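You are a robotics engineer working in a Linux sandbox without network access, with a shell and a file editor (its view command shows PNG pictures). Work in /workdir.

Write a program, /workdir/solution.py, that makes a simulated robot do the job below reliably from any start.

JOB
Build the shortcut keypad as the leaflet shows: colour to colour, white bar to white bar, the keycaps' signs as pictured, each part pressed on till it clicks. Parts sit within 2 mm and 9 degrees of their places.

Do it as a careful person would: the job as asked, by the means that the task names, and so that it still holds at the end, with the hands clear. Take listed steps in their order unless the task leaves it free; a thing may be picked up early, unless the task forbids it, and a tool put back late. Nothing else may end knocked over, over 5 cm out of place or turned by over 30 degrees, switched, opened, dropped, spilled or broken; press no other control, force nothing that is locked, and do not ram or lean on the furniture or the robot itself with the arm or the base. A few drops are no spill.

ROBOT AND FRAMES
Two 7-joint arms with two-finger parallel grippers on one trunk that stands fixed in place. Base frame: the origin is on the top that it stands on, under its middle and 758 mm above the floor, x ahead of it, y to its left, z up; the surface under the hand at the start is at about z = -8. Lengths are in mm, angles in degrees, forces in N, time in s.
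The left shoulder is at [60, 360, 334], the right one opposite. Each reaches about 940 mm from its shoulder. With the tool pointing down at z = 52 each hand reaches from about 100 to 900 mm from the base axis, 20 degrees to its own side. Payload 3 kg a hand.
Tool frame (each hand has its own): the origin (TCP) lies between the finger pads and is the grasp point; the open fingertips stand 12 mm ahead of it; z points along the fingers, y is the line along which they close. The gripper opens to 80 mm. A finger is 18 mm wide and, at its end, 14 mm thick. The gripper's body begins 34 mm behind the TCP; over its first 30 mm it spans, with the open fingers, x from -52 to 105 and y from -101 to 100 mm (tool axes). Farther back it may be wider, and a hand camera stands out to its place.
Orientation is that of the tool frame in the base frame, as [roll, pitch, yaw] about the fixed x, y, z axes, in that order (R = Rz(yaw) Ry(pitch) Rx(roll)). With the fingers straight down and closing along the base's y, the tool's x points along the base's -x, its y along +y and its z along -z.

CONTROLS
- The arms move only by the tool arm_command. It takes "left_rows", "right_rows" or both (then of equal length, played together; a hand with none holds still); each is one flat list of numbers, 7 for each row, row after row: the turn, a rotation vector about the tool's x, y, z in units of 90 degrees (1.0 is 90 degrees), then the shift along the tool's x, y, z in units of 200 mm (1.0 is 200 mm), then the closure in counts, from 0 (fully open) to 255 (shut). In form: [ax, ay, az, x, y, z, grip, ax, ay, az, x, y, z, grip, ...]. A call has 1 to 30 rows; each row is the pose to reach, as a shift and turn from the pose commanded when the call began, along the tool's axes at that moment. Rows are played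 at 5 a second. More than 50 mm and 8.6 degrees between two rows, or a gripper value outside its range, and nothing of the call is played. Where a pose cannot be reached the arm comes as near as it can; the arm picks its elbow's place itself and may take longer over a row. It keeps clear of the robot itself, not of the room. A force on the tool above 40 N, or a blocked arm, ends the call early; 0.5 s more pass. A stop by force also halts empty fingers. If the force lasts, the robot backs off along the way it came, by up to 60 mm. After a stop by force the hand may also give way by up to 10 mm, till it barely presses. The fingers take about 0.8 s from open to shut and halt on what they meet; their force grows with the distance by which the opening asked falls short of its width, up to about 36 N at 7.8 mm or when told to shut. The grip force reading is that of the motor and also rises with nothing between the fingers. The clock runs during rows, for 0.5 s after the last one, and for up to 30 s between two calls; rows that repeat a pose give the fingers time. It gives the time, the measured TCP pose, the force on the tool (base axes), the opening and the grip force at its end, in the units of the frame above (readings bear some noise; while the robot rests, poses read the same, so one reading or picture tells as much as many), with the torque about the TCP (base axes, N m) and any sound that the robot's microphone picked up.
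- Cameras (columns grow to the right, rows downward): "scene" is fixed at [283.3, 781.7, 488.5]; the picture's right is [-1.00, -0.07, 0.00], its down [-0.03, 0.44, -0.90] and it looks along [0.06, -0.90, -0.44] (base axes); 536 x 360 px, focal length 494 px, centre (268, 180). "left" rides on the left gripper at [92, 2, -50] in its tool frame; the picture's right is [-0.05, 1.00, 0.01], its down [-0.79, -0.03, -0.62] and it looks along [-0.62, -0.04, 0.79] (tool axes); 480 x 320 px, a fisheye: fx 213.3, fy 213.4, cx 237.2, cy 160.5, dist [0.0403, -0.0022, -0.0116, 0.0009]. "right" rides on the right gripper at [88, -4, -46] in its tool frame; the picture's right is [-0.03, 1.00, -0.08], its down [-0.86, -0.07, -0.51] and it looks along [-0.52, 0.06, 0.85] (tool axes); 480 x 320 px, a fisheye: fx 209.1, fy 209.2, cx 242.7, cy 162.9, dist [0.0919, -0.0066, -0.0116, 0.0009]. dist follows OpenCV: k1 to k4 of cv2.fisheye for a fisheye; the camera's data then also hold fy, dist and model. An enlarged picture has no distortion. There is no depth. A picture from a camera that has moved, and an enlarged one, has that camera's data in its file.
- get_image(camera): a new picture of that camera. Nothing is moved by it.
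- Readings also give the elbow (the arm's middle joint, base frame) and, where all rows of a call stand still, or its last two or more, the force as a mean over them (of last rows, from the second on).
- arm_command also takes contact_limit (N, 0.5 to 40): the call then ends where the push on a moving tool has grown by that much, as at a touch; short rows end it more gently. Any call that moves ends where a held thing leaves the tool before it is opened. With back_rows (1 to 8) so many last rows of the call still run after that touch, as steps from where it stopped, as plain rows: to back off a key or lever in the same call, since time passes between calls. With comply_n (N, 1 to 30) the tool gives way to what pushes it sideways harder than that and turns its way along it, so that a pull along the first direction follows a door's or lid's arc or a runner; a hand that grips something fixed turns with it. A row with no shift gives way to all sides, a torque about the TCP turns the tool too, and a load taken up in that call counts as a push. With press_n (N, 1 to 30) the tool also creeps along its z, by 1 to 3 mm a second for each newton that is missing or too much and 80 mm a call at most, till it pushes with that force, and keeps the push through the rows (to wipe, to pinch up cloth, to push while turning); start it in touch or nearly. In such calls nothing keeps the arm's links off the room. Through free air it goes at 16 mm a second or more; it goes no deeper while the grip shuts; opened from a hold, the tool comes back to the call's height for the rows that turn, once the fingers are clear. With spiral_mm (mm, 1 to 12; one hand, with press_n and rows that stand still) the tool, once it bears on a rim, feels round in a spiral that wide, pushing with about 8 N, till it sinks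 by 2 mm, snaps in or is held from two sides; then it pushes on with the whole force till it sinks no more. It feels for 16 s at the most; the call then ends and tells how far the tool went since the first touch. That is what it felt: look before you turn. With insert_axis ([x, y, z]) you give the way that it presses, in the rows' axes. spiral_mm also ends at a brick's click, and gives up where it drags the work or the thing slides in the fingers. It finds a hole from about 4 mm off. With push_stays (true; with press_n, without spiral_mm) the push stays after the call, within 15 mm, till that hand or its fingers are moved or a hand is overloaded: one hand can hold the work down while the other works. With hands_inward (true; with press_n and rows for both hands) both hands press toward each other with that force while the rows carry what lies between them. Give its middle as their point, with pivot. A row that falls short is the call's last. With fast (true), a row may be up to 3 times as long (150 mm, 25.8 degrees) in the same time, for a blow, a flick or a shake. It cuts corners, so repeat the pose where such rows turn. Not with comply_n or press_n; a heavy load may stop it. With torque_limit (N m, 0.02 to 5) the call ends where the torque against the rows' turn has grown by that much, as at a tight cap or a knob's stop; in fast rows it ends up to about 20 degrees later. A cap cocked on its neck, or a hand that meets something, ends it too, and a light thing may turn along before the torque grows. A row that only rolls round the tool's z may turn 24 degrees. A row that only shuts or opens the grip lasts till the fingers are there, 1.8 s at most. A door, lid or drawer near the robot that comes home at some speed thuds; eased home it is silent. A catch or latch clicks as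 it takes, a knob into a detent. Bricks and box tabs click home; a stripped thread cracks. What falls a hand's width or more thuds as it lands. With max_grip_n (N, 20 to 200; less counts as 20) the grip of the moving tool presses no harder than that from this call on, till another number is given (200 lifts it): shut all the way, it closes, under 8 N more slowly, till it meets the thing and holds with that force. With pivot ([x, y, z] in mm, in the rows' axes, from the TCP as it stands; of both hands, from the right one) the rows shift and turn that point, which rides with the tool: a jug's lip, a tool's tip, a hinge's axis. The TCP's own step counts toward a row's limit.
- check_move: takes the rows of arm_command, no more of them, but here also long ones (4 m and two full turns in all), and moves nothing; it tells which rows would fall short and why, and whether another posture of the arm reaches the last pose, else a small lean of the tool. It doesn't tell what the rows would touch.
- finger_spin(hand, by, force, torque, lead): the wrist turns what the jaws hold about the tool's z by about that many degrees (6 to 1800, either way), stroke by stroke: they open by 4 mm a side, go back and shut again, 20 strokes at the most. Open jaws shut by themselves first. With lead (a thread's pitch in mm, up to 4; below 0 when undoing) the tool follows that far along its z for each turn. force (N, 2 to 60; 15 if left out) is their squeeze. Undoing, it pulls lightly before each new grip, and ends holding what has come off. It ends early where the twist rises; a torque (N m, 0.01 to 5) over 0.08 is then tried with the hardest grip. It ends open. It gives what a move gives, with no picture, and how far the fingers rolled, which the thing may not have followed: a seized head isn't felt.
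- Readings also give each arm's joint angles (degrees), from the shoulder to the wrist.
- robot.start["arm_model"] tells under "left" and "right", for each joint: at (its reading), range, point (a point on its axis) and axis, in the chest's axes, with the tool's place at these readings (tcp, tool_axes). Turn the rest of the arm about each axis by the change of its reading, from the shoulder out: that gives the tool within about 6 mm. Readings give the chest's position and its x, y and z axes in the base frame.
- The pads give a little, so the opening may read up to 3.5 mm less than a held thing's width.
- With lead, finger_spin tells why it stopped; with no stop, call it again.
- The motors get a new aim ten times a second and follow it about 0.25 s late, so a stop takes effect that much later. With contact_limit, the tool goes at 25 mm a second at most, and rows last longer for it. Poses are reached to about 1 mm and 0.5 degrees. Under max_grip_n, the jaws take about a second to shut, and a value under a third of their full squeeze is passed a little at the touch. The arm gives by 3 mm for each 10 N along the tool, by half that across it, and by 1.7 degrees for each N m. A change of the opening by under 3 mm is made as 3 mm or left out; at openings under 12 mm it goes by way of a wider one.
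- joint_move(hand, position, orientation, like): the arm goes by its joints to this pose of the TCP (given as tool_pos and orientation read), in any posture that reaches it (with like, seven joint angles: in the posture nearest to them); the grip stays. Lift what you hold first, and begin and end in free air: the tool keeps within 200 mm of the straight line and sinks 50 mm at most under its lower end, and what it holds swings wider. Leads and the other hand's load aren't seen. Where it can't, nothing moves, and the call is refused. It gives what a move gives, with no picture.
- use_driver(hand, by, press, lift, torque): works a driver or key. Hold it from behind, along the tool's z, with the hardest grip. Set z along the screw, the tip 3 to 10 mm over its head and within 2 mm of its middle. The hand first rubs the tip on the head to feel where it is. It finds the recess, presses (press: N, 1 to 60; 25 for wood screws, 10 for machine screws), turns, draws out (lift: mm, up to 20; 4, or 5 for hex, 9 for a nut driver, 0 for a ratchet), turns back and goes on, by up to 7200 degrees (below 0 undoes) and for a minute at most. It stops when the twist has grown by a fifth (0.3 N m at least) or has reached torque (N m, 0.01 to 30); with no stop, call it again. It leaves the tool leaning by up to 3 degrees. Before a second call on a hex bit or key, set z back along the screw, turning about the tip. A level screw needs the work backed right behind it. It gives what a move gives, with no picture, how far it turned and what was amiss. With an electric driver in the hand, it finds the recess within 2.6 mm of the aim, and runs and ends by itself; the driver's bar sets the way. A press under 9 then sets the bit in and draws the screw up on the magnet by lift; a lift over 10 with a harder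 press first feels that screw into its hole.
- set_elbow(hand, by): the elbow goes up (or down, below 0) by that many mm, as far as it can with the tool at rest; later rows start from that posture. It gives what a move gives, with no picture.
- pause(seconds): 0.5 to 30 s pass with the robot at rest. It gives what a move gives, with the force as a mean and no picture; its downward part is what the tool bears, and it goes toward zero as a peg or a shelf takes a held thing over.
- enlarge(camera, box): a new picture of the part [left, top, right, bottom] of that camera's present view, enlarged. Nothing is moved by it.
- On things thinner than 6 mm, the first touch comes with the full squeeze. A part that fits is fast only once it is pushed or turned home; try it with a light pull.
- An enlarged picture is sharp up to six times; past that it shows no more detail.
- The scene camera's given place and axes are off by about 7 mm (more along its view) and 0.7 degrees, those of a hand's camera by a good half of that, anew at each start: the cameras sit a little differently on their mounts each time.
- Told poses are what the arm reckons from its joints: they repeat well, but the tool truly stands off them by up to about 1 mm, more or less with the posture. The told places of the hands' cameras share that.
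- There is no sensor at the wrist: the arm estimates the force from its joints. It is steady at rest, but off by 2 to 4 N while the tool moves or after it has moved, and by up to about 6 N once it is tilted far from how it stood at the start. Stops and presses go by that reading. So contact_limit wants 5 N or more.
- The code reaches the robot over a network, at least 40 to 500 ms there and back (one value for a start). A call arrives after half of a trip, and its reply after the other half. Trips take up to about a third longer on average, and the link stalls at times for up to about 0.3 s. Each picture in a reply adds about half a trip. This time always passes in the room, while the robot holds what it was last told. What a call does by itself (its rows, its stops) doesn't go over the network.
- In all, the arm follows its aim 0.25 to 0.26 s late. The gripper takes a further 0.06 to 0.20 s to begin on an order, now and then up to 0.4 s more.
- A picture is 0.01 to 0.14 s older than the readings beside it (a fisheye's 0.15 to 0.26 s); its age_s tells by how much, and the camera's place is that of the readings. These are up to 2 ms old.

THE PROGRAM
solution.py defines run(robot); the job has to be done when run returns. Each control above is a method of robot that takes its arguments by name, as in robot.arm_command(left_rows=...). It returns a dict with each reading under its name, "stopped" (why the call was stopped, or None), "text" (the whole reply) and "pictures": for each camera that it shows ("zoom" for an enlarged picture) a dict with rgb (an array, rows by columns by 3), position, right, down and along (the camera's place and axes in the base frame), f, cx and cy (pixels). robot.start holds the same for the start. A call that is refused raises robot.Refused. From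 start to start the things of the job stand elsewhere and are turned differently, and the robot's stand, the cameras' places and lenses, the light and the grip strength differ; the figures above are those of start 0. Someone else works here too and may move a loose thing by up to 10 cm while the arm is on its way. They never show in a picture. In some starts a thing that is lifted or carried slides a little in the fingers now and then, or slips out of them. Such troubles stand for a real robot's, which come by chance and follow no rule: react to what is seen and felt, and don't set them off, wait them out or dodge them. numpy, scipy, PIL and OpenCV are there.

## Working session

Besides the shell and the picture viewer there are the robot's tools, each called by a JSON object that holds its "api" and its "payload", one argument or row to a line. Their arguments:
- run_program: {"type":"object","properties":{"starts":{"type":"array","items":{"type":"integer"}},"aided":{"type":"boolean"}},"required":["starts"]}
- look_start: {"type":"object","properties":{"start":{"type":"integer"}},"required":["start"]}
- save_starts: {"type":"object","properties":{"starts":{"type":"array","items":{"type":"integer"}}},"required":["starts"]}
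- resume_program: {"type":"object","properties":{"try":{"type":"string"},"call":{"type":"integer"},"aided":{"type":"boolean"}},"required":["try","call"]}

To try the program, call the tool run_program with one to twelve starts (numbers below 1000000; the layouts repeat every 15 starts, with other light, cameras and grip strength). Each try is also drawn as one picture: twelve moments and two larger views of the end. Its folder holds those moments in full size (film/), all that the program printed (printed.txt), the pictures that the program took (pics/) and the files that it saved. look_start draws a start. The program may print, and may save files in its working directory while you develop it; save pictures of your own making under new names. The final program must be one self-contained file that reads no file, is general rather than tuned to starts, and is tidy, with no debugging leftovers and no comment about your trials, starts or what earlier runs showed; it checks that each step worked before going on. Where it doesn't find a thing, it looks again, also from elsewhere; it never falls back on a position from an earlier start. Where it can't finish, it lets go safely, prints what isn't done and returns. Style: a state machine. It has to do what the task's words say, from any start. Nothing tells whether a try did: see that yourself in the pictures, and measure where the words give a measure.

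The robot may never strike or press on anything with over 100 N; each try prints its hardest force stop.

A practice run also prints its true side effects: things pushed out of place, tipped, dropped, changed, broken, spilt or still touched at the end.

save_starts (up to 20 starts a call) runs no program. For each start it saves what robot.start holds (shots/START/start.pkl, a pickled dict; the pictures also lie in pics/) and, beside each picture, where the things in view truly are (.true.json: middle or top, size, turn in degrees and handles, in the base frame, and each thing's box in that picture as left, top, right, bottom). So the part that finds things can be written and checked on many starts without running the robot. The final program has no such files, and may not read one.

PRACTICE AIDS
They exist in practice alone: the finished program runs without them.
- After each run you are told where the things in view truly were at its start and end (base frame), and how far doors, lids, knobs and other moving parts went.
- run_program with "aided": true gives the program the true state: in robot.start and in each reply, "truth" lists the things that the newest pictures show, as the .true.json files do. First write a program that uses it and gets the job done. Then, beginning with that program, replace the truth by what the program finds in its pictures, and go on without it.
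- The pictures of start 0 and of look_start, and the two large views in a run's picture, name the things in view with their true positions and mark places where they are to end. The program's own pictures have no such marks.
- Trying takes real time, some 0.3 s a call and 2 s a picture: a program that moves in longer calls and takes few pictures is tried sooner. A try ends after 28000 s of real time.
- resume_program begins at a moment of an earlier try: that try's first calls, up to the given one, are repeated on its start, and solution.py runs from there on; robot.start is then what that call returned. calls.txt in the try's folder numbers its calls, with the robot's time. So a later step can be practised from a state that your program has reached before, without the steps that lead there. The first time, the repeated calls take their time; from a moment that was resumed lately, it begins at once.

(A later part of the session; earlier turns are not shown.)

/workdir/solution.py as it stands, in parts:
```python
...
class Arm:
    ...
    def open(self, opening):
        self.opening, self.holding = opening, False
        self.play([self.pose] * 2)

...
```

```bash
cd /workdir && cat src/i_*.py
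```

```text
# ---------------------------------------------------------------- the state machine

PATIENCE = 40
NUDGES = (0, 0.8, -0.8, 0)
SLIDES = (0, 0, 35, -35)
TOUCH = 8


class Job:
    """Each state is a method that checks its own work and gives the next state; a Trouble leads to recover."""

    def __init__(self, robot):
        self.robot = robot
        self.arms = [Arm(robot, side) for side in ("left", "right")]
        self.bench = Bench()
        self.planner = Planner(self.bench, self.arms)
        self.plan = self.held = self.gripped = None
        self.attempt = []
        self.mapped = False
        self.rounds = self.probes = self.pushes = self.surveys = self.slides = 0

    def run(self):
        state = self.park
        while state:
            try:
                state = state()
            except (Trouble, self.robot.Refused) as trouble:
                print(f"Setback in {state.__name__}: {trouble}")
                self.rounds += 1
                state = None if state == self.finish else self.recover if self.rounds <= PATIENCE else self.finish
        missing = [part.name for part in self.bench.parts if not part.seated]
        print("Not fitted: " + ", ".join(missing) if missing else "The keypad is built.")

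    # Helpers

    def route(self, goal):
        """A way to the goal with the fingers, and what they hold, above all the parts."""
        below = self.held[2, 3] if self.arm.holding else FINGERTIP
        return self.planner.route(self.arm, goal, 450 if self.arm.pose[2, 3] > 600 else self.bench.level + HEADROOM + below)

    def move(self, goal):
        stations = self.route(goal)
        if not stations:
            raise Trouble("no way leads there")
        self.arm.go(*stations)
        if norm(self.arm.outward()) > 330:
            self.arm.raise_elbow()

    def view_from(self, goals):
        """Travels to the first of these high poses that is free and in reach; tells whether there was one."""
        routes = (self.route(goal) for goal in goals if self.planner.hand_room(goal) > 20 and self.arm.reaches(goal))
        stations = next(filter(None, routes), None)
        if stations:
            self.arm.go(*stations, slack=45)
            self.arm.unwind()
        return bool(stations)

    def loosen(self):
        """If the arm is wound up, lifts the empty hand as far as it can go and unwinds it."""
        arm = self.arm
        if arm.wound:
            above = at_height(arm.pose, max(arm.pose[2, 3], self.bench.level + 85))
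            goals = [frame((*(arm.handy(place) - above[:2, 3]).clip(-50, 50), 0)) @ above for place in (above[:3, 3], self.bench.hub())]
            arm.go(max(goals + [above, arm.pose], key=lambda goal: min(self.planner.hand_room(goal), 25)), slack=180)
            arm.unwind()

    def use(self, arm):
        """Makes this arm the working one and parks the other."""
        self.arms[arm is self.arms[0]].park()
        self.arm = arm

    def overlook(self, target, distance, heading, tilt):
        """Takes the camera to look at the target from high up, as nearly so as the arm can."""
        if not self.arm.holding:
            self.loosen()
            self.arm.opening = 80
        choices = itertools.product((0, 25, -25), (0, 50, 100), (0, 12), (0, 60, -80))
        if not self.view_from(self.arm.aimed(target + (ahead, 0, 0), distance + farther, heading + turn, tilt + lean)
                              for turn, ahead, lean, farther in choices):
            raise Trouble("no view from above is in reach")

    def close_up(self, part, margin):
        return self.arm.look(around(self.bench.centre(part), norm(part.extent) / 2 + margin))

    def spot_case(self, tops):
        """Checks the likeliest places for the case in enlarged pictures."""
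        bench = self.bench
        for _, guess in sorted((case for top in tops for case in top.cases()), key=lambda case: -case[0])[:5]:
            view = self.arm.look(around(guess[:3, 3], 85))
            pose, agreement = bench.find_case(view, guess, 22, range(-27, 28, 3))
            if agreement > SURE:
                bench.place_case(upright(view.on_level(view.project(pose[:3, 3]), bench.level), yaw_of(pose)))
                return True
        return False

    def spot_parts(self, wanted, top):
        """Checks the likeliest places for these parts in enlarged pictures; gives (part, merit, pose)."""
        bench, views, sightings = self.bench, [], []
        for part in wanted:
            spots = [(score, pose[:3, 3]) for score, pose in top.parts(part)]
            for score, spot in sorted(spots, key=lambda spot: -spot[0])[:4 if part.colour else 12]:
                view = next((v for v in views if v.shows(v.project(around(spot, part.extent[0]))).all()), None)
                if view is None:
                    view = self.arm.look(around(spot + np.clip(top.places.mean((0, 1)) - spot, -35, 35), 80))
                    views.append(view)
                guesses = [upright((*spot[:2], bench.level + 4), yaw) for yaw in range(0, part.period, 30 if part.round else 8)]
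                pose, agreement = bench.find(view, part, guesses, part.extent[0] / 2 + 2, STANDING, 4, 0.8)
                merit = agreement - bench.off_colour(view, part, pose) - bench.doubt(part, pose)
                if merit > 0.7 * SURE:
                    sightings.append((part, merit + score / 2, pose))
        return sightings

    def track_held(self):
        """Measures how the part sits in the fingers; unless it has slid, the grip's height counts too."""
        bench, part = self.bench, self.plan.part
        view = self.close_up(part, 6)
        pose, agreement = bench.find_held(view, part, self.held)
        if agreement < SURE * (0.7 if alike(pose, view.tool @ self.held, 1.2, 3) else 1):
            raise Trouble(f"the {part.name} is not seen in the fingers")
        sunk = (view.tool @ self.gripped - pose)[2, 3]
        part.pose = bench.levelled(view, part, pose, 0.6 * sunk * (abs(sunk) < 1))
        self.held = inv(view.tool) @ part.pose

    def case_view(self):
        """A picture of the part and of the case's marks near its seat."""
        bench, part = self.bench, self.plan.part
        marks = bench.case.shape.table[:, :3]
        marks = bench.points(bench.case.pose, marks[norm(marks - part.seat, axis=1) < (85 if part.round else 60)])
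        return self.arm.look(np.vstack([marks, around(bench.centre(part), 20)]))

    def goal(self):
        """The tool's pose once the held part is where the plan wants it."""
        plan = self.plan
        return (spun(self.bench.seat(plan.part), plan.yaw) if plan.rest is None else plan.rest) @ inv(self.held)

    def let_go(self):
        part = self.plan.part
        part.pose, self.gripped = self.arm.pose @ self.held, None
        self.arm.ease()
        self.arm.open(self.planner.finger_room(part, part.pose, inv(self.held))[0])
        self.lift()

    def lift(self):
        self.arm.go(at_height(self.arm.pose, max(self.arm.pose[2, 3], self.bench.level + HEADROOM + FINGERTIP + 8)), step=12)

    # States

    def park(self):
        for arm in self.arms[::-1]:
            arm.park()
        return self.choose

    def choose(self):
        """Picks the next thing to do."""
        bench = self.bench
        part = next((part for part in bench.parts if not part.seated), None)
        self.rounds += 1
        if part is None or self.rounds > PATIENCE:
            return self.finish
        if not bench.case.found:
            return self.scout if bench.case.pose is None else self.find_case
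        if not self.mapped:
            return self.map_room
        if not self.arm.mount.calibrated:
            return self.calibrate
        if not bench.touched:
            return self.touch
        if self.slides < len(SLIDES) and norm(self.planner.case_shift()) > 8:
            self.plan = self.planner.case_handle(self.arm)
            if self.plan.cost < 10:
                return self.slide_case
        if not part.found:
            return self.survey
        self.plan = self.planner.best(part, self.arm)
        if self.plan.cost > UNSAFE:
            bench.give_up_place(part)
            self.planner.mishaps, self.mapped = [], self.rounds < PATIENCE / 2
            raise Trouble(f"there is no safe way to take the {part.name}")
        return self.approach if self.plan.arm is self.arm else self.change_arm

    def scout(self):
        """Looks over the whole desk for the case and the cluster of parts, and picks the arm for them."""
        bench = self.bench
        for side, x, y in ((0, 290, 80), (1, 290, -80), (0, 380, 200), (1, 380, -200)):
            self.use(self.arms[side])
            self.arm.go(self.arm.aimed(np.array([x, y, 0]), 540, 0, 32))
            self.arm.unwind()
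            tops = [TopView(self.arm.look(disc(230, bench.level, x, across)), bench.level) for across in (-330, 0, 330)]
            if not self.spot_case(tops):
                continue
            spots = []
            for part in bench.parts[1:7]:
                seen = [spot for top in tops for spot in top.parts(part) if not alike(spot[1], bench.case.pose, 75, 180)]
                spots += sorted(seen, key=lambda spot: -spot[0])[:5]
            cluster = densest(spots, bench.centre(bench.case))
            for part in bench.parts:
                part.pose, part.expected = frame(cluster), cluster
            work = np.vstack([disc(100, 0, *cluster[:2])] + [bench.seat(part)[:3, 3] for part in bench.parts])
            self.use(min(self.arms, key=lambda arm: max(map(strain, arm.radius(work))) - arm.radius(work).min() / 1000))
            return self.choose
        print("The case was not found.")
        return self.finish

    def map_room(self):
        """Finds the tall things that the hand has to keep off."""
        bench, views = self.bench, []
        target = bench.hub() + (120, -30, 0)
        for offset in ((30, 70, 0), (80, 0, 0), (30, -70, 0), (-10, 10, 0)):
            self.overlook(target + offset, 470, 0, 12)
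            views.append(self.arm.look(oblong(440, 620, bench.level, target[0] + 60, target[1])))
        points = stereo_points(views)
        points = points[(points[:, 2] > bench.level + 34) & np.all([arm.radius(points) > 150 for arm in self.arms], 0)]
        points = points[cKDTree(points).query_ball_point(points, 8, return_length=True) >= 4]
        bench.room, self.mapped = np.unique(np.rint(points / 8), axis=0) * 8, True
        return self.choose

    def find_case(self):
        """Looks for the case around its last place."""
        bench = self.bench
        self.surveys += 1
        centre = bench.centre(bench.case)
        self.overlook((centre + bench.hub()) / 2, 400, (0, 35, -35)[self.surveys % 3], 26)
        if not self.spot_case([TopView(self.arm.look(around(centre, 220)), bench.level)]):
            raise Trouble("the case is not in view")
        return self.carry if self.arm.holding else self.choose

    def calibrate(self):
        """Views the case from all round, which shows how the camera truly sits and how large the kit is."""
        arm, bench, sightings = self.arm, self.bench, []
        easy = bearing(bench.case.pose[:2, 3] - arm.shoulder) + arm.easy_heading
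        arm.opening = 80
        for turn, tilt, distance in ((-120, 0, 250), (-70, 0, 150), (-20, 25, 270), (25, 15, 160), (75, 0, 150), (120, 0, 220)):
            if not self.view_from(arm.aimed(bench.case.pose[:3, 3], away, easy + turn, lean)
                                  for away, lean in ((distance, tilt), (150, 0), (250, 0), (330, 15))):
                continue
            view = arm.look(bench.points(bench.case.pose, 1.2 * MARKS))
            pose, agreement = bench.find_case(view, bench.case.pose, 15, (0, -2.5, 2.5))
            if agreement > SURE:
                sightings.append((view, bench.seen(view, pose)))
                bench.place_case(pose)
        bench.case.found = False
        if len(sightings) < 4:
            raise Trouble("the case was seen from too few sides")
        bench.calibrate(arm.mount, sightings)
        return self.choose

    def touch(self):
        """Feels the height of the case's top, which the pictures don't tell well."""
        arm, bench = self.arm, self.bench
        spots = bench.points(bench.case.pose, [(x, -18, CASE_TOP[0, 2]) for x in (-15, 15, 45)]) + (0, 0, FINGERTIP)
        goal = min((tool_pose(spot, heading) for spot in spots for heading in range(0, 360, 30)),
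                   key=lambda tool: self.planner.reach_cost(arm, tool))
        self.attempt = [Mishap(arm, goal, 40, 6)]
        arm.open(0)
        self.move(raised(goal, 10))
        unloaded = arm.force[2]
        for _ in range(12):
            before = arm.pose[2, 3]
            arm.rise(-2, step=0.4)
            if arm.force[2] > unloaded + 3 and arm.pose[2, 3] > before - 0.7:
                bench.correct_height(arm.mount, arm.pose[2, 3] - goal[2, 3])
                bench.touched = True
                self.lift()
                return self.choose
        bench.case.found = False
        raise Trouble("the case's top was not felt")

    def slide_case(self):
        """Draws the case to where all its seats can be reached; if something is in the way, aslant the next time."""
        arm, bench, plan = self.arm, self.bench, self.plan
        shift = apply(upright((0, 0, 1), SLIDES[self.slides]), self.planner.case_shift())
        self.slides += 1
        arm.opening = opening = self.planner.finger_room(plan.part, bench.seat(plan.part), plan.grasp)[0]
        self.move(at_height(bench.seat(plan.part) @ plan.grasp, bench.level + HEADROOM + FINGERTIP))
        goal = raised(bench.seat(plan.part) @ plan.grasp, -5 * (not plan.part.seated))
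        if arm.rise(goal[2, 3] - arm.pose[2, 3], contact_limit=TOUCH):
            raise Trouble("the way down to the case is blocked")
        arm.open(0)
        start = arm.pose
        arm.play(arm.path(frame(shift) @ start, frame(shift) @ start, step=4), contact_limit=12)
        bench.place_case(frame((*(arm.pose - start)[:2, 3], 0)) @ bench.case.pose)
        bench.case.found = False
        arm.open(opening)
        self.lift()
        return self.choose

    def survey(self):
        """Looks from above for the parts whose places aren't known, from another side each time."""
        bench, sightings = self.bench, []
        lost = [part for part in bench.parts if not part.found]
        for _ in range(3):
            wanted = [part for part in lost if not part.found]
            if not wanted:
                break
            centre = np.r_[wanted[0].expected[:2], bench.level]
            self.overlook(centre, 380, (0, 35, -35)[self.surveys % 3], 28)
            top = TopView(self.arm.look(disc(170 + 30 * (self.surveys % 4), bench.level, *centre[:2])), bench.level + 12)
            sightings += self.spot_parts(wanted, top)
            bench.share_out(lost, sightings)
            self.surveys += 1
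        if self.planner.tray is None:
            if sum(part.found for part in bench.parts) < 10:
                for part in bench.parts:
                    part.found = False
                raise Trouble("most parts are not in view")
            self.planner.lay_out_tray()
        return self.choose

    def change_arm(self):
        self.overlook(self.bench.hub(), 380, 0, 28)
        self.use(self.plan.arm)
        self.overlook(self.bench.hub(), 380, 0, 28)
        return self.choose

    def approach(self):
        """Measures the part from above and again from right over it."""
        arm, bench, part, grasp = self.arm, self.bench, self.plan.part, self.plan.grasp
        self.held, self.probes, self.pushes = inv(grasp), 0, 0
        self.attempt = [Mishap(arm, part.pose @ grasp, 6, 6), Mishap(arm, part.pose @ grasp, 180, 1)]
        self.loosen()
        arm.opening, planned = self.planner.finger_room(part, part.pose, grasp)[0], part.pose
        for far in (True, False):
            goal = at_height(part.pose @ grasp, bench.level + HEADROOM + FINGERTIP)
            if not far:
                self.move(goal)
            elif not self.view_from(raised(goal, 50) @ frame((-ahead, 0, 0)) for ahead in (50, 25, 0)):
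                self.move(goal)
            turns = [wrap(turn, part.period) for turn in range(0, part.period, 7 if far and not part.round else 90)]
            view = self.close_up(part, 22 if far else 4)
            pose, agreement = bench.find_standing(view, part, turns, 18 if far else 3)
            if agreement - bench.off_colour(view, part, pose) / 2 < SURE:
                bench.give_up_place(part)
                raise Trouble(f"the {part.name} is not where it was")
            part.pose, part.expected = pose, pose[:3, 3]
            if not alike(pose, planned, 5, 12):
                return self.choose
        if alike(pose, bench.seat(part), 15, 180):
            bench.track_case(self.case_view(), 10)
        return self.grip if bench.stand_off(view, part, pose) is None else self.check

    def grip(self):
        arm, part, grasp = self.arm, self.plan.part, self.plan.grasp
        goal, opening = part.pose @ grasp, arm.opening
        if not self.route(self.goal()):
            self.attempt = [Mishap(arm, self.goal(), 6, 6), Mishap(arm, goal, 6, 2)]
            raise Trouble(f"the {part.name} can't be carried there with this grasp")
        self.attempt = [Mishap(arm, goal, 6, 3), Mishap(arm, self.goal(), 20, 1.5)]
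        arm.centre(goal, 0.6)
        arm.rise(goal[2, 3] - arm.pose[2, 3], contact_limit=TOUCH)
        if arm.pose[2, 3] > goal[2, 3] + 1.5:
            self.attempt = [Mishap(arm, spun(goal, turn), 26, 4) for turn in (0, 180)]
            raise Trouble(f"the way down to the {part.name} is blocked")
        arm.grip(self.planner.width(part, grasp))
        if not arm.holding:
            arm.open(opening)
            raise Trouble(f"the fingers missed the {part.name}")
        self.held = self.gripped = inv(arm.pose) @ part.pose
        self.lift()
        return self.carry if self.plan.rest is None else self.set_down

    def carry(self):
        """Takes the part high over its seat and makes sure of it and of the case."""
        arm, part = self.arm, self.plan.part
        self.move(raised(self.goal(), HEADROOM - part.seat[2]))
        if not arm.holding:
            raise Trouble(f"the {part.name} has left the fingers")
        part.pose = arm.pose @ self.held
        self.bench.track_case(self.case_view(), 6)
        self.track_held()
        if not alike(self.held, inv(self.plan.grasp), 7, 20):
            raise Trouble(f"the {part.name} has slid too far")
        return self.align

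    def align(self):
        """Lines the part up just over its seat; after a miss, a little nearer or farther, which pictures tell least."""
        arm, part = self.arm, self.plan.part
        for _ in range(3):
            goal = raised(self.goal(), part.travel + 1.6)
            arm.go(at_height(goal, max(arm.pose[2, 3], goal[2, 3])), goal, step=10)
            part.pose = arm.pose @ self.held
            self.bench.track_case(self.case_view(), 3)
            self.track_held()
            if alike(raised(self.goal(), part.travel + 1.6), arm.pose, 1.5, 2):
                aim = frame((self.goal() @ self.held - part.pose)[:3, 3]) @ arm.pose
                arm.centre(aim @ frame((NUDGES[self.probes], 0, 0)), 0.25)
                return self.insert
        raise Trouble(f"the {part.name} does not stay in line")

    def insert(self):
        """Lowers the part lightly into its seat; the last try feels round for the way in."""
        arm, part = self.arm, self.plan.part
        seated, arm.clicked = self.goal()[2, 3], False
        self.probes += 1
        last = self.probes == len(NUDGES)
        arm.rise(seated + part.travel - 4 - arm.pose[2, 3])
        if last and arm.pose[2, 3] > seated + part.entry:
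            arm.feel()
        if arm.clicked or arm.pose[2, 3] < seated + part.entry:
            return self.press
        arm.ease()
        arm.rise(2)
        if last or not arm.holding:
            raise Trouble(f"the {part.name} does not go in")
        return self.align

    def press(self):
        """Presses the part on, with the hardest grip where its shape bears that."""
        arm = self.arm
        if self.plan.part.kind != "keycap":
            arm.opening = 0
        arm.press(24, self.goal()[2, 3] - 1.2)
        arm.ease()
        self.let_go()
        return self.check

    def check(self):
        """Sees whether the part sits."""
        bench, part = self.bench, self.plan.part
        part.pose, part.expected = bench.seat(part), bench.seat(part)[:3, 3]
        bench.track_case(self.case_view(), 8)
        view = self.close_up(part, 7)
        fits = [bench.settle(view, part, raised(bench.seat(part), height), (2, 2, 2, 0.1, 0.1, 3), (0.7, 0.5, 0.4, 0.4))
                for height in np.arange(0, part.travel, 0.8)]
        pose, agreement = max(fits, key=lambda fit: fit[1])
        height = bench.stand_off(view, part, pose)
        if agreement < (0.9 if self.arm.clicked else 1.2) * SURE or height is None:
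            part.found = False
            raise Trouble(f"the {part.name} is not seen on its seat")
        part.pose = raised(bench.seat(part), height)
        if height > (0.9 if self.arm.clicked else 0.5 if self.pushes else -9):
            return self.push
        part.seated, part.pose = True, bench.seat(part)
        self.rounds = self.surveys = 0
        self.planner.mishaps, self.attempt, bench.decoys = [], [], []
        return self.choose

    def push(self):
        """Presses on the part's top with the shut fingers."""
        arm, bench, part = self.arm, self.bench, self.plan.part
        self.pushes += 1
        if self.pushes > 3:
            raise Trouble(f"the {part.name} does not click")
        top = bench.points(at_height(bench.seat(part), part.pose[2, 3]), (0, 0, part.shape.table[:, 2].max()))
        arm.opening = 0
        arm.go(arm.pose, tool_pose(top + (0, 0, FINGERTIP + 8), yaw_of(arm.pose @ DOWN)) @ frame((0, 4, 0)))
        arm.open(0)
        arm.clicked = False
        arm.rise(-10)
        arm.press(34, arm.pose[2, 3] - part.travel)
        arm.ease()
        self.lift()
        arm.open(30)
        return self.check

    def set_down(self):
        """Stands the held part at the plan's resting place."""
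        goal = self.goal()
        self.move(raised(goal, 7))
        self.arm.rise(-7.3, contact_limit=TOUCH)
        self.let_go()
        return self.choose

    def recover(self):
        """Gets the hand clear and empty."""
        arm, plan = self.arm, self.plan
        if self.bench.case.pose is None:
            return self.park
        self.planner.mishaps, self.attempt = self.planner.mishaps + self.attempt, []
        self.lift()
        if arm.holding:
            if not self.bench.case.found and self.rounds < PATIENCE / 2:
                return self.find_case
            if plan.rest is None:
                self.plan = plan._replace(rest=self.planner.resting_place(arm, plan.part, inv(self.held)))
            return self.set_down
        if self.gripped is not None:
            plan.part.expected, plan.part.found, self.gripped = arm.pose[:3, 3], False, None
        return self.choose

    def finish(self):
        """Lets go of anything held and takes the hand well clear."""
        arm = self.arm
        if arm.holding:
            arm.rise(self.bench.level - 20 - arm.pose[2, 3], contact_limit=TOUCH)
            arm.open(arm.gap + 8)
        arm.rise(max(self.bench.level + 110 - arm.pose[2, 3], 0), step=20)
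        if self.bench.case.pose is not None:
            self.overlook(self.bench.hub(), 380, 0, 28)


def run(robot):
    Job(robot).run()
```

```bash
cd /workdir && cat dev.py mk.sh sm.sh lg.sh x1.py && cat rp.py && ./mk.sh x1.py && python -c "import ast;ast.parse(open('solution.py').read())" && ls runs | tail -30
```

```text
# ======== development tail
import time as _time, pickle as _pickle, sys as _sys
np.set_printoptions(precision=2,suppress=True,linewidth=200)
_G=dict(n=0,pic=0,call=0,log=[],state='',clock=0,t0=_time.time(),brief=[])
_LOG=open('log.txt','w')
def _p(*a): _LOG.write(' '.join(str(x) for x in a)+'\n'); _LOG.flush()
_print=print
def print(*a): _p('!!',*a); _print(f"[{_G['call']}]",*a)
def _show(p): return f'{p[:3,3]}{turn_of(p).round(1)}'
def _overlay(view,shape,pose,blockers,tag):
    im=cv2.convertScaleAbs(view.rgb[...,::-1].copy(),alpha=min(2.5,100/view.rgb.mean()))
    o=Outline(view,shape,pose,blockers); o.snap(max(2,.4*o.px_per_mm))
    e=abs(((o.pixels-o.targets)*o.normals).sum(1))
    for u,f,k in zip(o.pixels,o.found,e): cv2.circle(im,(int(u[0]*16),int(u[1]*16)),20 if o.px_per_mm>4 else 10,(0,255,0) if f and k<max(.7,.17*o.px_per_mm) else (255,0,255),-1,cv2.LINE_AA,4)
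    cv2.imwrite(f"o{view.id:03d}_{_G['state']}_{tag.replace(' ','_')}.jpg",im)
def _wrap(cls,name):
    def deco(f):
        old=getattr(cls,name)
        def new(self,*a,**k): return f(old,self,*a,**k)
        new.__name__=name; setattr(cls,name,new)
    return deco
@_wrap(View,'__init__')
def _(old,self,picture,*a):
    old(self,picture,*a); _G['pic']+=1; self.id=_G['pic']
    _G.setdefault('views',{})[self.id]=dict(pic={k:v for k,v in picture.items() if k!='rgb'},gap=self.gap,told=self.mount.told,true=self.mount.true)
def _rec(self,view,thing,guess,r,what):
    _p(f'   {what} v{view.id} {thing.name} q={r[1]:.2f}',_show(r[0]),'d',_show(inv(guess)@r[0]),f'hue {self.off_colour(view,thing,r[0]):.2f}' if getattr(thing,'colour',0) else '')
    _G['log'].append(dict(state=_G['state'],view=view.id,name=thing.name,pose=r[0],q=r[1],size=self.size,level=self.level,case=self.case.pose,guess=guess,index=self.parts.index(thing) if thing in self.parts else -1,parts=[(p.pose,p.found,p.seated) for p in self.parts]))
    if _G['state']!='survey': _overlay(view,thing.shape,self.seen(view,r[0]),self.blockers(view,thing),thing.name)
@_wrap(Bench,'find')
def _(old,self,view,thing,guesses,*a,**k):
    _G['in']=_G.get('in',0)+1
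    try: r=old(self,view,thing,guesses,*a,**k)
    finally: _G['in']-=1
    if not _G['in']: _rec(self,view,thing,guesses[0],r,'find')
    return r
@_wrap(Bench,'settle')
def _(old,self,view,thing,guess,*a,**k):
    r=old(self,view,thing,guess,*a,**k)
    if not _G.get('in'): _rec(self,view,thing,guess,r,'settle')
    return r
@_wrap(Bench,'stand_off')
def _(old,self,*a):
    r=old(self,*a); _p('   STAND',a[1].name,r and round(r,2),_show(inv(self.seat(a[1]))@a[2])) if _G['state']!='approach' or r is not None else 0; return r
@_wrap(Arm,'centre')
def _(old,self,goal,tol):
    n=_G['call']; e0=(self.pose-goal)[:2,3]; old(self,goal,tol); _p('   CENTRE',tol,goal[:3,3],'calls',_G['call']-n,'first',e0,'left',(self.pose-goal)[:2,3])
@_wrap(Bench,'correct_height')
def _(old,self,m,e): old(self,m,e); _p('   TOUCH',round(e,2),round(self.level,2))
@_wrap(Bench,'calibrate')
def _(old,self,mount,s):
    old(self,mount,s); _p('   CAL',len(s),_show(inv(mount.told)@mount.true),self.size,self.level)
for _n in('find_held','find_standing'):
    @_wrap(Bench,_n)
    def _(old,self,view,part,x,*a,_n=_n):
        g=view.tool@x if _n=='find_held' else part.pose; _G['in']=_G.get('in',0)+1
        try: r=old(self,view,part,x,*a)
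        finally: _G['in']-=1
        _rec(self,view,part,g,r,_n); return r
for _n in 'park choose scout map_room find_case calibrate survey prepare approach grip carry align press check push set_down recover finish touch examine insert change_arm slide_case release'.split():
    if hasattr(Job,_n):
        @_wrap(Job,_n)
        def _(old,self,_n=_n):
            _G['state']=_n; pl=self.plan
            if _n!='choose': _p(f"== {_n} call {_G['call']} t={_G['clock']:.0f} real={_time.time()-_G['t0']:.0f} {self.arm.side} {pl.part.name if pl else ''}")
            if _n=='approach':
                t=pl.part.pose@pl.grasp
                _p(f'   PLAN cost {pl.cost:.1f} {pl.arm.side} yaw {pl.yaw} rest {None if pl.rest is None else _show(pl.rest)} grasp {wrap(yaw_of(pl.grasp@DOWN),90):.0f}/{np.degrees(np.arcsin(pl.grasp[2,0])):.0f} twist {pl.arm.twist(t):.0f} radius {pl.arm.radius(t[:3,3]):.0f} hand {self.planner.hand_room(t):.0f} fingers',np.array(self.planner.finger_room(pl.part,pl.part.pose,pl.grasp)))
            if _n in('push','set_down','find_case','survey','calibrate','examine'): _G['brief'].append(_n+(':'+pl.part.name if pl and _n in('push','set_down') else ''))
            r=old(self)
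            if _n=='map_room': np.save('room.npy',self.bench.room)
            if _n=='survey':
                for p in self.bench.parts: _p('   PART',p.name,p.found,_show(p.pose))
            return r
class _Spy:
    def __init__(s,robot): s._r=robot; s.start=robot.start; s.Refused=robot.Refused
    def __getattr__(s,n):
        def f(**k):
            _G['call']+=1; r=getattr(s._r,n)(**k); _G['clock']=r.get('clock',_G['clock'])
            if n=='arm_command':
                side='left' if 'left_rows' in k else 'right'; o={a:b for a,b in k.items() if 'rows' not in a and a!='insert_axis'}
                extra=[l[:110] for l in r['text'].split('\n') if not l.startswith(('left','right','chest','clock','stops so','head pan'))]
                _p(f"      #{_G['call']} {len(k[side+'_rows'])//7}r",o or '',r[side+'_tool_pos'],'F',r[side+'_wrist_force'],'gap',r[side+'_finger_gap'],extra or '',np.rint(r[side+'_joint angles']).astype(int) if len(k[side+'_rows'])>34 and _G['state'] in('approach','carry','set_down') else '')
            elif n in('set_elbow','joint_move'): _p(f"      #{_G['call']} {n}",np.rint(r[k['hand']+'_joint angles']).astype(int),r[k['hand']+'_elbow'],r['stopped'] or '')
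            elif n=='check_move' and 'short' in r['text']: _p('      check:',r['text'][:200])
            return r
        return f
def run(robot):
    try: Job(_Spy(robot)).run()
    finally:
        _pickle.dump(dict(log=_G['log'],views=_G.get('views')),open('fits.pkl','wb')); _print(_G['brief'],'pics',_G['pic'],'real',round(_time.time()-_G['t0']))
#!/bin/sh
cd /workdir; if [ "$1" = final ]; then cat src/[a-z]_*.py > solution.py; else cat src/[a-z]_*.py dev.py $1 > solution.py; fi; python -m py_compile solution.py && wc -l solution.py
#!/bin/bash
# one-line-ish summary per run folder
for d in "$@"; do echo "--- $d"; grep -hE "CAL|TOUCH" $d/log.txt | sed -e 's/  */ /g' | cut -c1-70 | tr '\n' ' '; echo
echo -n " cost:"; grep PLAN $d/log.txt | awk '{printf " %s",$3}'; echo
echo -n " stand:"; grep STAND $d/log.txt | sed -e 's/\[.*//' | awk '{printf " %s",$NF}'; echo " | spirals $(grep -c spiral_mm $d/log.txt) snaps $(grep -c 'heard: snap' $d/log.txt) short $(grep -c 'check:' $d/log.txt)"
grep -hE "passed its limit|left the tool|thud" $d/log.txt | sed -e 's/  */ /g' | cut -c1-190 | head -5
done
#!/bin/bash
# lg.sh run from to  : log lines between call numbers
awk -v a=$2 -v b=$3 '{ if (match($0,/^ +#[0-9]+/)) {s=substr($0,RSTART,RLENGTH); sub(/ +#/,"",s); n=s+0} else if ($1=="==") n=$4+0; if (n>=a && n<=b) print }' runs/$1*/log.txt | sed -e 's/  */ /g' | cut -c1-${4:-190}
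PATIENCE=16
import glob,pickle,time,sys
for _f in sorted(glob.glob('src/[a-h]_*.py')): exec(open(_f).read())
from mont import mont
np.set_printoptions(precision=2,suppress=True,linewidth=200)
def show(p): return f'{p[:3,3]}{turn_of(p).round(1)}'
class Run:
    def __init__(s,d):
        s.d=glob.glob('runs/'+d+'*')[0]; D=pickle.load(open(s.d+'/fits.pkl','rb')); s.log=D['log']; s.V=D['views']; s.files=sorted(glob.glob(s.d+'/pics/*_zoom.png'),key=lambda f:int(f.split('/')[-1].split('_')[0]))
        s.files=s.files[-len(s.V):]
    def view(s,i):
        v=s.V[i]; m=Mount(v['told']); m.true=v['true']; pic=dict(v['pic']); pic['rgb']=cv2.imread(s.files[i-1])[...,::-1]
        w=View(pic,m,v['gap']); w.id=i; return w
    def bench(s,e):
        b=Bench(); b.size=e['size']; b.level=e['level']; b.case.pose=e['case']; b.case.found=True
        for p,st in zip(b.parts,e.get('parts',[])): p.pose,p.found,p.seated=st
        t=b.case if e['name']=='case' else b.parts[e['index']] if 'index' in e else next(p for p in b.parts if p.name==e['name'])
        return b,t
def overlay(view,shape,pose,blockers=(),text=None):
    im=cv2.convertScaleAbs(view.rgb[...,::-1].copy(),alpha=min(2.5,100/view.rgb.mean()))
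    o=Outline(view,shape,pose,blockers); o.snap(max(2,.4*o.px_per_mm))
    e=abs(((o.pixels-o.targets)*o.normals).sum(1))
    for u,f,k in zip(o.pixels,o.found,e): cv2.circle(im,(int(u[0]*16),int(u[1]*16)),20 if o.px_per_mm>4 else 10,(0,255,0) if f and k<max(.7,.17*o.px_per_mm) else (255,0,255),-1,cv2.LINE_AA,4)
    if text: cv2.putText(im,text,(3,14),0,.5,(0,255,255),1)
    return im
1800 solution.py
025_start18
026_start19
026_start21
027_start17
027_start19
027_start21
027_start22
028_start17
028_start19
028_start22
029_start31
029_start33
029_start35
029_start37
029_start39
029_start42
030_start39
031_start45
031_start46
031_start53
031_start54
031_start55
031_start56
031_start57
031_start58
031_start59
032_start54
033_start54
034_start46
035_start45
```

{"api": "run_program", "payload": {
  "starts": [45,54,61,71,72,74]
}}

```text
start 45: the program ran to its end; ended at 853 s after 701 calls; force stops 0; side effects: none; picture: runs/036_start45/film.png
truly, at the start (base frame, mm): keypad case middle [241.0, 143.0, 8.0], turned -107.0 degrees; red key switch middle [150.0, -74.0, 23.0], turned -109.0 degrees; red keycap middle [281.0, -14.0, 21.0], turned -119.0 degrees; green key switch middle [193.0, -131.0, 23.0], turned 162.0 degrees; green keycap middle [155.0, -26.0, 21.0], turned -110.0 degrees; yellow key switch middle [260.0, -55.0, 23.0], turned 73.0 degrees; yellow keycap middle [202.0, -90.0, 21.0], turned -6.0 degrees; blue key switch middle [132.0, -131.0, 23.0], turned 36.0 degrees; blue keycap middle [236.0, -111.0, 21.0], turned -83.0 degrees; orange key switch middle [168.0, 9.0, 23.0], turned 7.0 degrees; orange keycap middle [206.0, -48.0, 21.0], turned -53.0 degrees; purple key switch middle [223.0, -13.0, 23.0], turned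 19.0 degrees; purple keycap middle [251.0, -152.0, 21.0], turned -170.0 degrees; volume knob middle [132.0, -166.0, 23.0], turned 83.0 degrees; volume knob middle [176.0, -199.0, 23.0], turned -13.0 degrees; display middle [242.0, -206.0, 22.0], turned 84.0 degrees
truly, at the end (base frame, mm): keypad case middle [241.0, 144.0, 8.0], turned -108.0 degrees; red keycap middle [261.0, 193.0, 24.0], turned -108.0 degrees; green keycap middle [251.0, 163.0, 24.0], turned -108.0 degrees; yellow keycap middle [242.0, 133.0, 24.0], turned 73.0 degrees; blue keycap middle [222.0, 205.0, 24.0], turned -105.0 degrees; orange keycap middle [212.0, 175.0, 24.0], turned -17.0 degrees; purple keycap middle [203.0, 145.0, 24.0], turned -107.0 degrees; volume knob middle [199.0, 102.0, 22.0], turned 61.0 degrees; volume knob middle [254.0, 85.0, 22.0], turned 31.0 degrees; display middle [290.0, 151.0, 13.0], turned -107.0 degrees; laptop lid middle [394.0, 395.0, 7.0], turned to -0.0 degrees (shut 0.0, open 110.0); keypad parts board middle [195.0, -103.0, 6.0], turned -103.0 degrees; laptop middle [394.0, 395.0, -2.0], turned -100.0 degrees; keypad leaflet middle [568.0, -15.0, 118.0], turned -109.0 degrees
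truly, parts that move: laptop lid turns from 0 (shut) to 110 (open) degrees: -0 at the start, -0 to -0 on the way, -0 at the end
[701] The keypad is built.
['calibrate', 'survey', 'push:red switch', 'set_down:blue switch', 'calibrate', 'push:blue keycap', 'push:knob'] pics 174 real 661

start 54: the program ran to its end; ended at 974 s after 742 calls; force stops 0; side effects: none; picture: runs/036_start54/film.png
truly, at the start (base frame, mm): keypad case middle [212.0, 258.0, 7.0], turned -162.0 degrees; red key switch middle [296.0, 113.0, 22.0], turned -158.0 degrees; red keycap middle [292.0, -15.0, 20.0], turned 76.0 degrees; green key switch middle [247.0, 81.0, 22.0], turned -86.0 degrees; green keycap middle [238.0, 111.0, 20.0], turned -167.0 degrees; yellow key switch middle [235.0, -31.0, 22.0], turned -134.0 degrees; yellow keycap middle [304.0, 27.0, 20.0], turned 106.0 degrees; blue key switch middle [174.0, 13.0, 22.0], turned -176.0 degrees; blue keycap middle [249.0, -72.0, 20.0], turned 11.0 degrees; orange key switch middle [247.0, 30.0, 22.0], turned 43.0 degrees; orange keycap middle [196.0, 115.0, 20.0], turned 155.0 degrees; purple key switch middle [301.0, 63.0, 22.0], turned 82.0 degrees; purple keycap middle [181.0, -19.0, 20.0], turned 23.0 degrees; volume knob middle [190.0, -49.0, 22.0], turned -128.0 degrees; volume knob middle [186.0, 79.0, 22.0], turned -169.0 degrees; display middle [293.0, -63.0, 22.0], turned 92.0 degrees
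truly, at the end (base frame, mm): keypad case middle [231.0, 235.0, 7.0], turned -146.0 degrees; red key switch middle [278.0, 261.0, 13.0], turned -146.0 degrees; red keycap middle [278.0, 261.0, 23.0], turned -56.0 degrees; green key switch middle [252.0, 244.0, 13.0], turned -146.0 degrees; green keycap middle [252.0, 244.0, 23.0], turned -146.0 degrees; yellow key switch middle [225.0, 226.0, 13.0], turned -146.0 degrees; yellow keycap middle [225.0, 226.0, 23.0], turned -146.0 degrees; blue keycap middle [255.0, 296.0, 23.0], turned 34.0 degrees; orange key switch middle [229.0, 278.0, 13.0], turned -146.0 degrees; orange keycap middle [229.0, 278.0, 23.0], turned -146.0 degrees; purple key switch middle [202.0, 261.0, 13.0], turned -146.0 degrees; purple keycap middle [202.0, 261.0, 23.0], turned 34.0 degrees; volume knob middle [204.0, 181.0, 21.0], turned -4.0 degrees; volume knob middle [172.0, 229.0, 21.0], turned -165.0 degrees; display middle [274.0, 210.0, 12.0], turned -146.0 degrees; keypad parts board middle [235.0, 25.0, 5.0], turned -88.0 degrees
[365] Setback in push: the arm fell short of its pose
[383] Setback in push: the arm fell short of its pose
[742] The keypad is built.
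['calibrate', 'find_case', 'survey', 'push:display', 'push:yellow switch', 'push:green switch', 'push:orange switch', 'push:orange switch', 'push:orange switch', 'set_down:blue switch', 'push:blue switch'] pics 180 real 760

start 61: the program ran to its end; ended at 1056 s after 811 calls; force stops 0; side effects: none; picture: runs/036_start61/film.png
truly, at the start (base frame, mm): keypad case middle [321.0, -156.0, 6.0], turned 20.0 degrees; red key switch middle [341.0, -360.0, 21.0], turned 16.0 degrees; red keycap middle [396.0, -362.0, 19.0], turned -97.0 degrees; green key switch middle [354.0, -411.0, 21.0], turned -8.0 degrees; green keycap middle [343.0, -321.0, 19.0], turned 154.0 degrees; yellow key switch middle [385.0, -315.0, 21.0], turned 143.0 degrees; yellow keycap middle [332.0, -452.0, 19.0], turned 9.0 degrees; blue key switch middle [415.0, -388.0, 21.0], turned 40.0 degrees; blue keycap middle [432.0, -417.0, 19.0], turned 1.0 degrees; orange key switch middle [382.0, -431.0, 21.0], turned 39.0 degrees; orange keycap middle [289.0, -376.0, 19.0], turned -13.0 degrees; purple key switch middle [285.0, -345.0, 21.0], turned 8.0 degrees; purple keycap middle [319.0, -399.0, 19.0], turned -16.0 degrees; volume knob middle [316.0, -510.0, 21.0], turned 77.0 degrees; volume knob middle [394.0, -488.0, 21.0], turned 37.0 degrees; display middle [432.0, -472.0, 21.0], turned 107.0 degrees
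truly, at the end (base frame, mm): keypad case middle [318.0, -156.0, 6.0], turned 19.0 degrees; red key switch middle [267.0, -170.0, 13.0], turned 20.0 degrees; red keycap middle [267.0, -170.0, 22.0], turned 20.0 degrees; green key switch middle [296.0, -160.0, 13.0], turned 19.0 degrees; green keycap middle [296.0, -160.0, 22.0], turned 19.0 degrees; yellow key switch middle [325.0, -149.0, 13.0], turned 19.0 degrees; yellow keycap middle [325.0, -149.0, 22.0], turned 19.0 degrees; blue key switch middle [281.0, -208.0, 13.0], turned 19.0 degrees; blue keycap middle [281.0, -208.0, 22.0], turned 19.0 degrees; orange key switch middle [310.0, -198.0, 13.0], turned 19.0 degrees; orange keycap middle [310.0, -198.0, 22.0], turned 19.0 degrees; purple key switch middle [339.0, -187.0, 13.0], turned 19.0 degrees; purple keycap middle [339.0, -187.0, 22.0], turned 21.0 degrees; volume knob middle [356.0, -112.0, 20.0], turned -175.0 degrees; volume knob middle [375.0, -165.0, 20.0], turned 109.0 degrees; display middle [283.0, -122.0, 11.0], turned 19.0 degrees
[424] Setback in approach: the blue switch is not where it was
[644] Setback in carry: stopped in row 22 (right hand): the held thing left the tool; the commanded pose is now the measured one
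[748] Setback in approach: the knob is not where it was
[811] The keypad is built.
['calibrate', 'survey', 'calibrate', 'push:purple switch', 'survey', 'push:purple keycap', 'survey', 'survey'] pics 196 real 756

start 71: the program ran to its end; ended at 758 s after 689 calls; force stops 0; side effects: none; picture: runs/036_start71/film.png
truly, at the start (base frame, mm): keypad case middle [277.0, 193.0, 7.0], turned 136.0 degrees; red key switch middle [240.0, 36.0, 21.0], turned 97.0 degrees; red keycap middle [303.0, -62.0, 19.0], turned 130.0 degrees; green key switch middle [285.0, 6.0, 21.0], turned 76.0 degrees; green keycap middle [320.0, 21.0, 19.0], turned 177.0 degrees; yellow key switch middle [271.0, -73.0, 21.0], turned 164.0 degrees; yellow keycap middle [339.0, 58.0, 19.0], turned -133.0 degrees; blue key switch middle [367.0, -7.0, 21.0], turned -113.0 degrees; blue keycap middle [249.0, -12.0, 19.0], turned 107.0 degrees; orange key switch middle [269.0, -38.0, 21.0], turned -171.0 degrees; orange keycap middle [311.0, -23.0, 19.0], turned -81.0 degrees; purple key switch middle [269.0, 50.0, 21.0], turned -107.0 degrees; purple keycap middle [354.0, -52.0, 19.0], turned 173.0 degrees; volume knob middle [286.0, -119.0, 21.0], turned 135.0 degrees; volume knob middle [323.0, -98.0, 21.0], turned -4.0 degrees; display middle [363.0, -101.0, 21.0], turned 109.0 degrees
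truly, at the end (base frame, mm): keypad case middle [277.0, 192.0, 7.0], turned 136.0 degrees; red keycap middle [310.0, 154.0, 22.0], turned 46.0 degrees; green keycap middle [289.0, 175.0, 22.0], turned 135.0 degrees; yellow keycap middle [267.0, 196.0, 22.0], turned -45.0 degrees; blue keycap middle [337.0, 182.0, 22.0], turned -44.0 degrees; orange keycap middle [316.0, 203.0, 22.0], turned 136.0 degrees; purple keycap middle [295.0, 224.0, 22.0], turned 136.0 degrees; volume knob middle [222.0, 206.0, 20.0], turned 120.0 degrees; volume knob middle [260.0, 245.0, 20.0], turned 42.0 degrees; display middle [262.0, 148.0, 12.0], turned 136.0 degrees; keypad leaflet middle [518.0, 143.0, 131.0], turned -80.0 degrees; keypad parts board middle [308.0, -30.0, 6.0], turned -74.0 degrees; laptop lid middle [238.0, 516.0, 7.0], turned to -0.0 degrees (shut 0.0, open 110.0); laptop middle [238.0, 516.0, -2.0], turned -77.0 degrees; eraser middle [475.0, 476.0, 2.0], turned -94.0 degrees
truly, parts that move: laptop lid turns from 0 (shut) to 110 (open) degrees: -0 at the start, -0 to -0 on the way, -0 at the end
[604] Setback in approach: the knob is not where it was
[689] The keypad is built.
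['calibrate', 'survey', 'push:display', 'push:green switch', 'set_down:red switch', 'push:purple switch', 'set_down:blue switch', 'push:purple keycap', 'survey'] pics 164 real 636

start 72: the program ran to its end; ended at 1077 s after 718 calls; force stops 0; side effects: none; picture: runs/036_start72/film.png
truly, at the start (base frame, mm): keypad case middle [259.0, 300.0, 15.0], turned 136.0 degrees; red key switch middle [187.0, 59.0, 29.0], turned 83.0 degrees; red keycap middle [197.0, -61.0, 27.0], turned -114.0 degrees; green key switch middle [290.0, 138.0, 29.0], turned -69.0 degrees; green keycap middle [267.0, 15.0, 27.0], turned 8.0 degrees; yellow key switch middle [194.0, 122.0, 29.0], turned -11.0 degrees; yellow keycap middle [309.0, 33.0, 27.0], turned 46.0 degrees; blue key switch middle [294.0, 100.0, 29.0], turned 0.0 degrees; blue keycap middle [302.0, 69.0, 27.0], turned 99.0 degrees; orange key switch middle [245.0, 101.0, 29.0], turned 115.0 degrees; orange keycap middle [248.0, 60.0, 27.0], turned 162.0 degrees; purple key switch middle [204.0, -2.0, 29.0], turned -126.0 degrees; purple keycap middle [238.0, 134.0, 27.0], turned 139.0 degrees; volume knob middle [186.0, 92.0, 30.0], turned -166.0 degrees; volume knob middle [267.0, -42.0, 30.0], turned 1.0 degrees; display middle [321.0, -32.0, 29.0], turned 78.0 degrees
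truly, at the end (base frame, mm): keypad case middle [280.0, 285.0, 15.0], turned 122.0 degrees; red keycap middle [304.0, 239.0, 30.0], turned -58.0 degrees; green key switch middle [288.0, 265.0, 21.0], turned 122.0 degrees; green keycap middle [288.0, 265.0, 30.0], turned 123.0 degrees; yellow key switch middle [271.0, 291.0, 21.0], turned 122.0 degrees; yellow keycap middle [271.0, 291.0, 30.0], turned 123.0 degrees; blue key switch middle [339.0, 261.0, 21.0], turned 122.0 degrees; blue keycap middle [339.0, 261.0, 30.0], turned -58.0 degrees; orange key switch middle [322.0, 287.0, 21.0], turned 122.0 degrees; orange keycap middle [322.0, 287.0, 30.0], turned 32.0 degrees; purple keycap middle [306.0, 313.0, 30.0], turned 119.0 degrees; volume knob middle [275.0, 343.0, 29.0], turned -73.0 degrees; volume knob middle [228.0, 313.0, 29.0], turned 4.0 degrees; display middle [254.0, 244.0, 20.0], turned 122.0 degrees; keypad leaflet middle [529.0, 207.0, 128.0], turned -82.0 degrees; keypad parts board middle [244.0, 48.0, 13.0], turned -85.0 degrees
[718] The keypad is built.
['calibrate', 'find_case', 'find_case', 'survey', 'push:display', 'push:green switch', 'push:purple switch', 'push:purple keycap'] pics 186 real 822

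start 74: the program ran to its end; ended at 732 s after 522 calls; force stops 0; side effects: the hand isn't clear of kp cap1; picture: runs/036_start74/film.png
truly, at the start (base frame, mm): keypad case middle [187.0, 101.0, 11.0], turned -95.0 degrees; red key switch middle [200.0, -109.0, 26.0], turned 106.0 degrees; red keycap middle [293.0, -72.0, 24.0], turned 115.0 degrees; green key switch middle [182.0, -79.0, 26.0], turned -54.0 degrees; green keycap middle [244.0, -127.0, 24.0], turned -102.0 degrees; yellow key switch middle [192.0, -26.0, 26.0], turned 83.0 degrees; yellow keycap middle [286.0, -173.0, 24.0], turned -53.0 degrees; blue key switch middle [256.0, -81.0, 26.0], turned 135.0 degrees; blue keycap middle [298.0, -129.0, 24.0], turned 145.0 degrees; orange key switch middle [239.0, -46.0, 26.0], turned 5.0 degrees; orange keycap middle [312.0, -30.0, 24.0], turned -32.0 degrees; purple key switch middle [162.0, -175.0, 26.0], turned -89.0 degrees; purple keycap middle [229.0, -157.0, 24.0], turned 93.0 degrees; volume knob middle [153.0, -216.0, 27.0], turned 120.0 degrees; volume knob middle [203.0, -230.0, 27.0], turned -64.0 degrees; display middle [280.0, -220.0, 26.0], turned 84.0 degrees
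truly, at the end (base frame, mm): keypad case middle [181.0, 98.0, 11.0], turned -93.0 degrees; red keycap middle [294.0, -72.0, 24.0], turned 114.0 degrees; green key switch middle [186.0, 119.0, 18.0], turned -94.0 degrees; green keycap middle [186.0, 119.0, 27.0], turned -93.0 degrees; yellow key switch middle [184.0, 88.0, 18.0], turned -93.0 degrees; yellow keycap middle [184.0, 88.0, 27.0], turned -93.0 degrees; blue keycap middle [298.0, -129.0, 24.0], turned 145.0 degrees; orange key switch middle [145.0, 122.0, 18.0], turned -94.0 degrees; orange keycap middle [312.0, -30.0, 24.0], turned -32.0 degrees; purple key switch middle [143.0, 90.0, 18.0], turned -94.0 degrees; purple keycap middle [229.0, -157.0, 24.0], turned 93.0 degrees; volume knob middle [153.0, -216.0, 27.0], turned 120.0 degrees; volume knob middle [203.0, -230.0, 27.0], turned -64.0 degrees; display middle [226.0, 117.0, 16.0], turned -94.0 degrees; keypad parts board middle [236.0, -126.0, 10.0], turned -97.0 degrees; laptop lid middle [257.0, 405.0, 11.0], turned to -0.0 degrees (shut 0.0, open 110.0)
truly, parts that move: laptop lid turns from 0 (shut) to 110 (open) degrees: -0 at the start, -0 to -0 on the way, -0 at the end
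[241] Setback in align: the arm fell short of its pose
[440] Setback in press: the arm fell short of its pose
[442] Setback in recover: the arm fell short of its pose
[444] Setback in recover: the arm fell short of its pose
[446] Setback in recover: the arm fell short of its pose
[448] Setback in recover: the arm fell short of its pose
[450] Setback in recover: the arm fell short of its pose
[452] Setback in recover: the arm fell short of its pose
[454] Setback in recover: the arm fell short of its pose
[456] Setback in recover: the arm fell short of its pose
[458] Setback in recover: the arm fell short of its pose
[460] Setback in recover: the arm fell short of its pose
[462] Setback in recover: the arm fell short of its pose
[464] Setback in recover: the arm fell short of its pose
[466] Setback in recover: the arm fell short of its pose
[468] Setback in recover: the arm fell short of its pose
[470] Setback in recover: the arm fell short of its pose
[522] Setback in finish: no view from above is in reach
[522] Not fitted: green keycap, red keycap, purple keycap, orange keycap, blue keycap, knob, knob
['calibrate', 'survey', 'set_down:red switch'] pics 125 real 532
```

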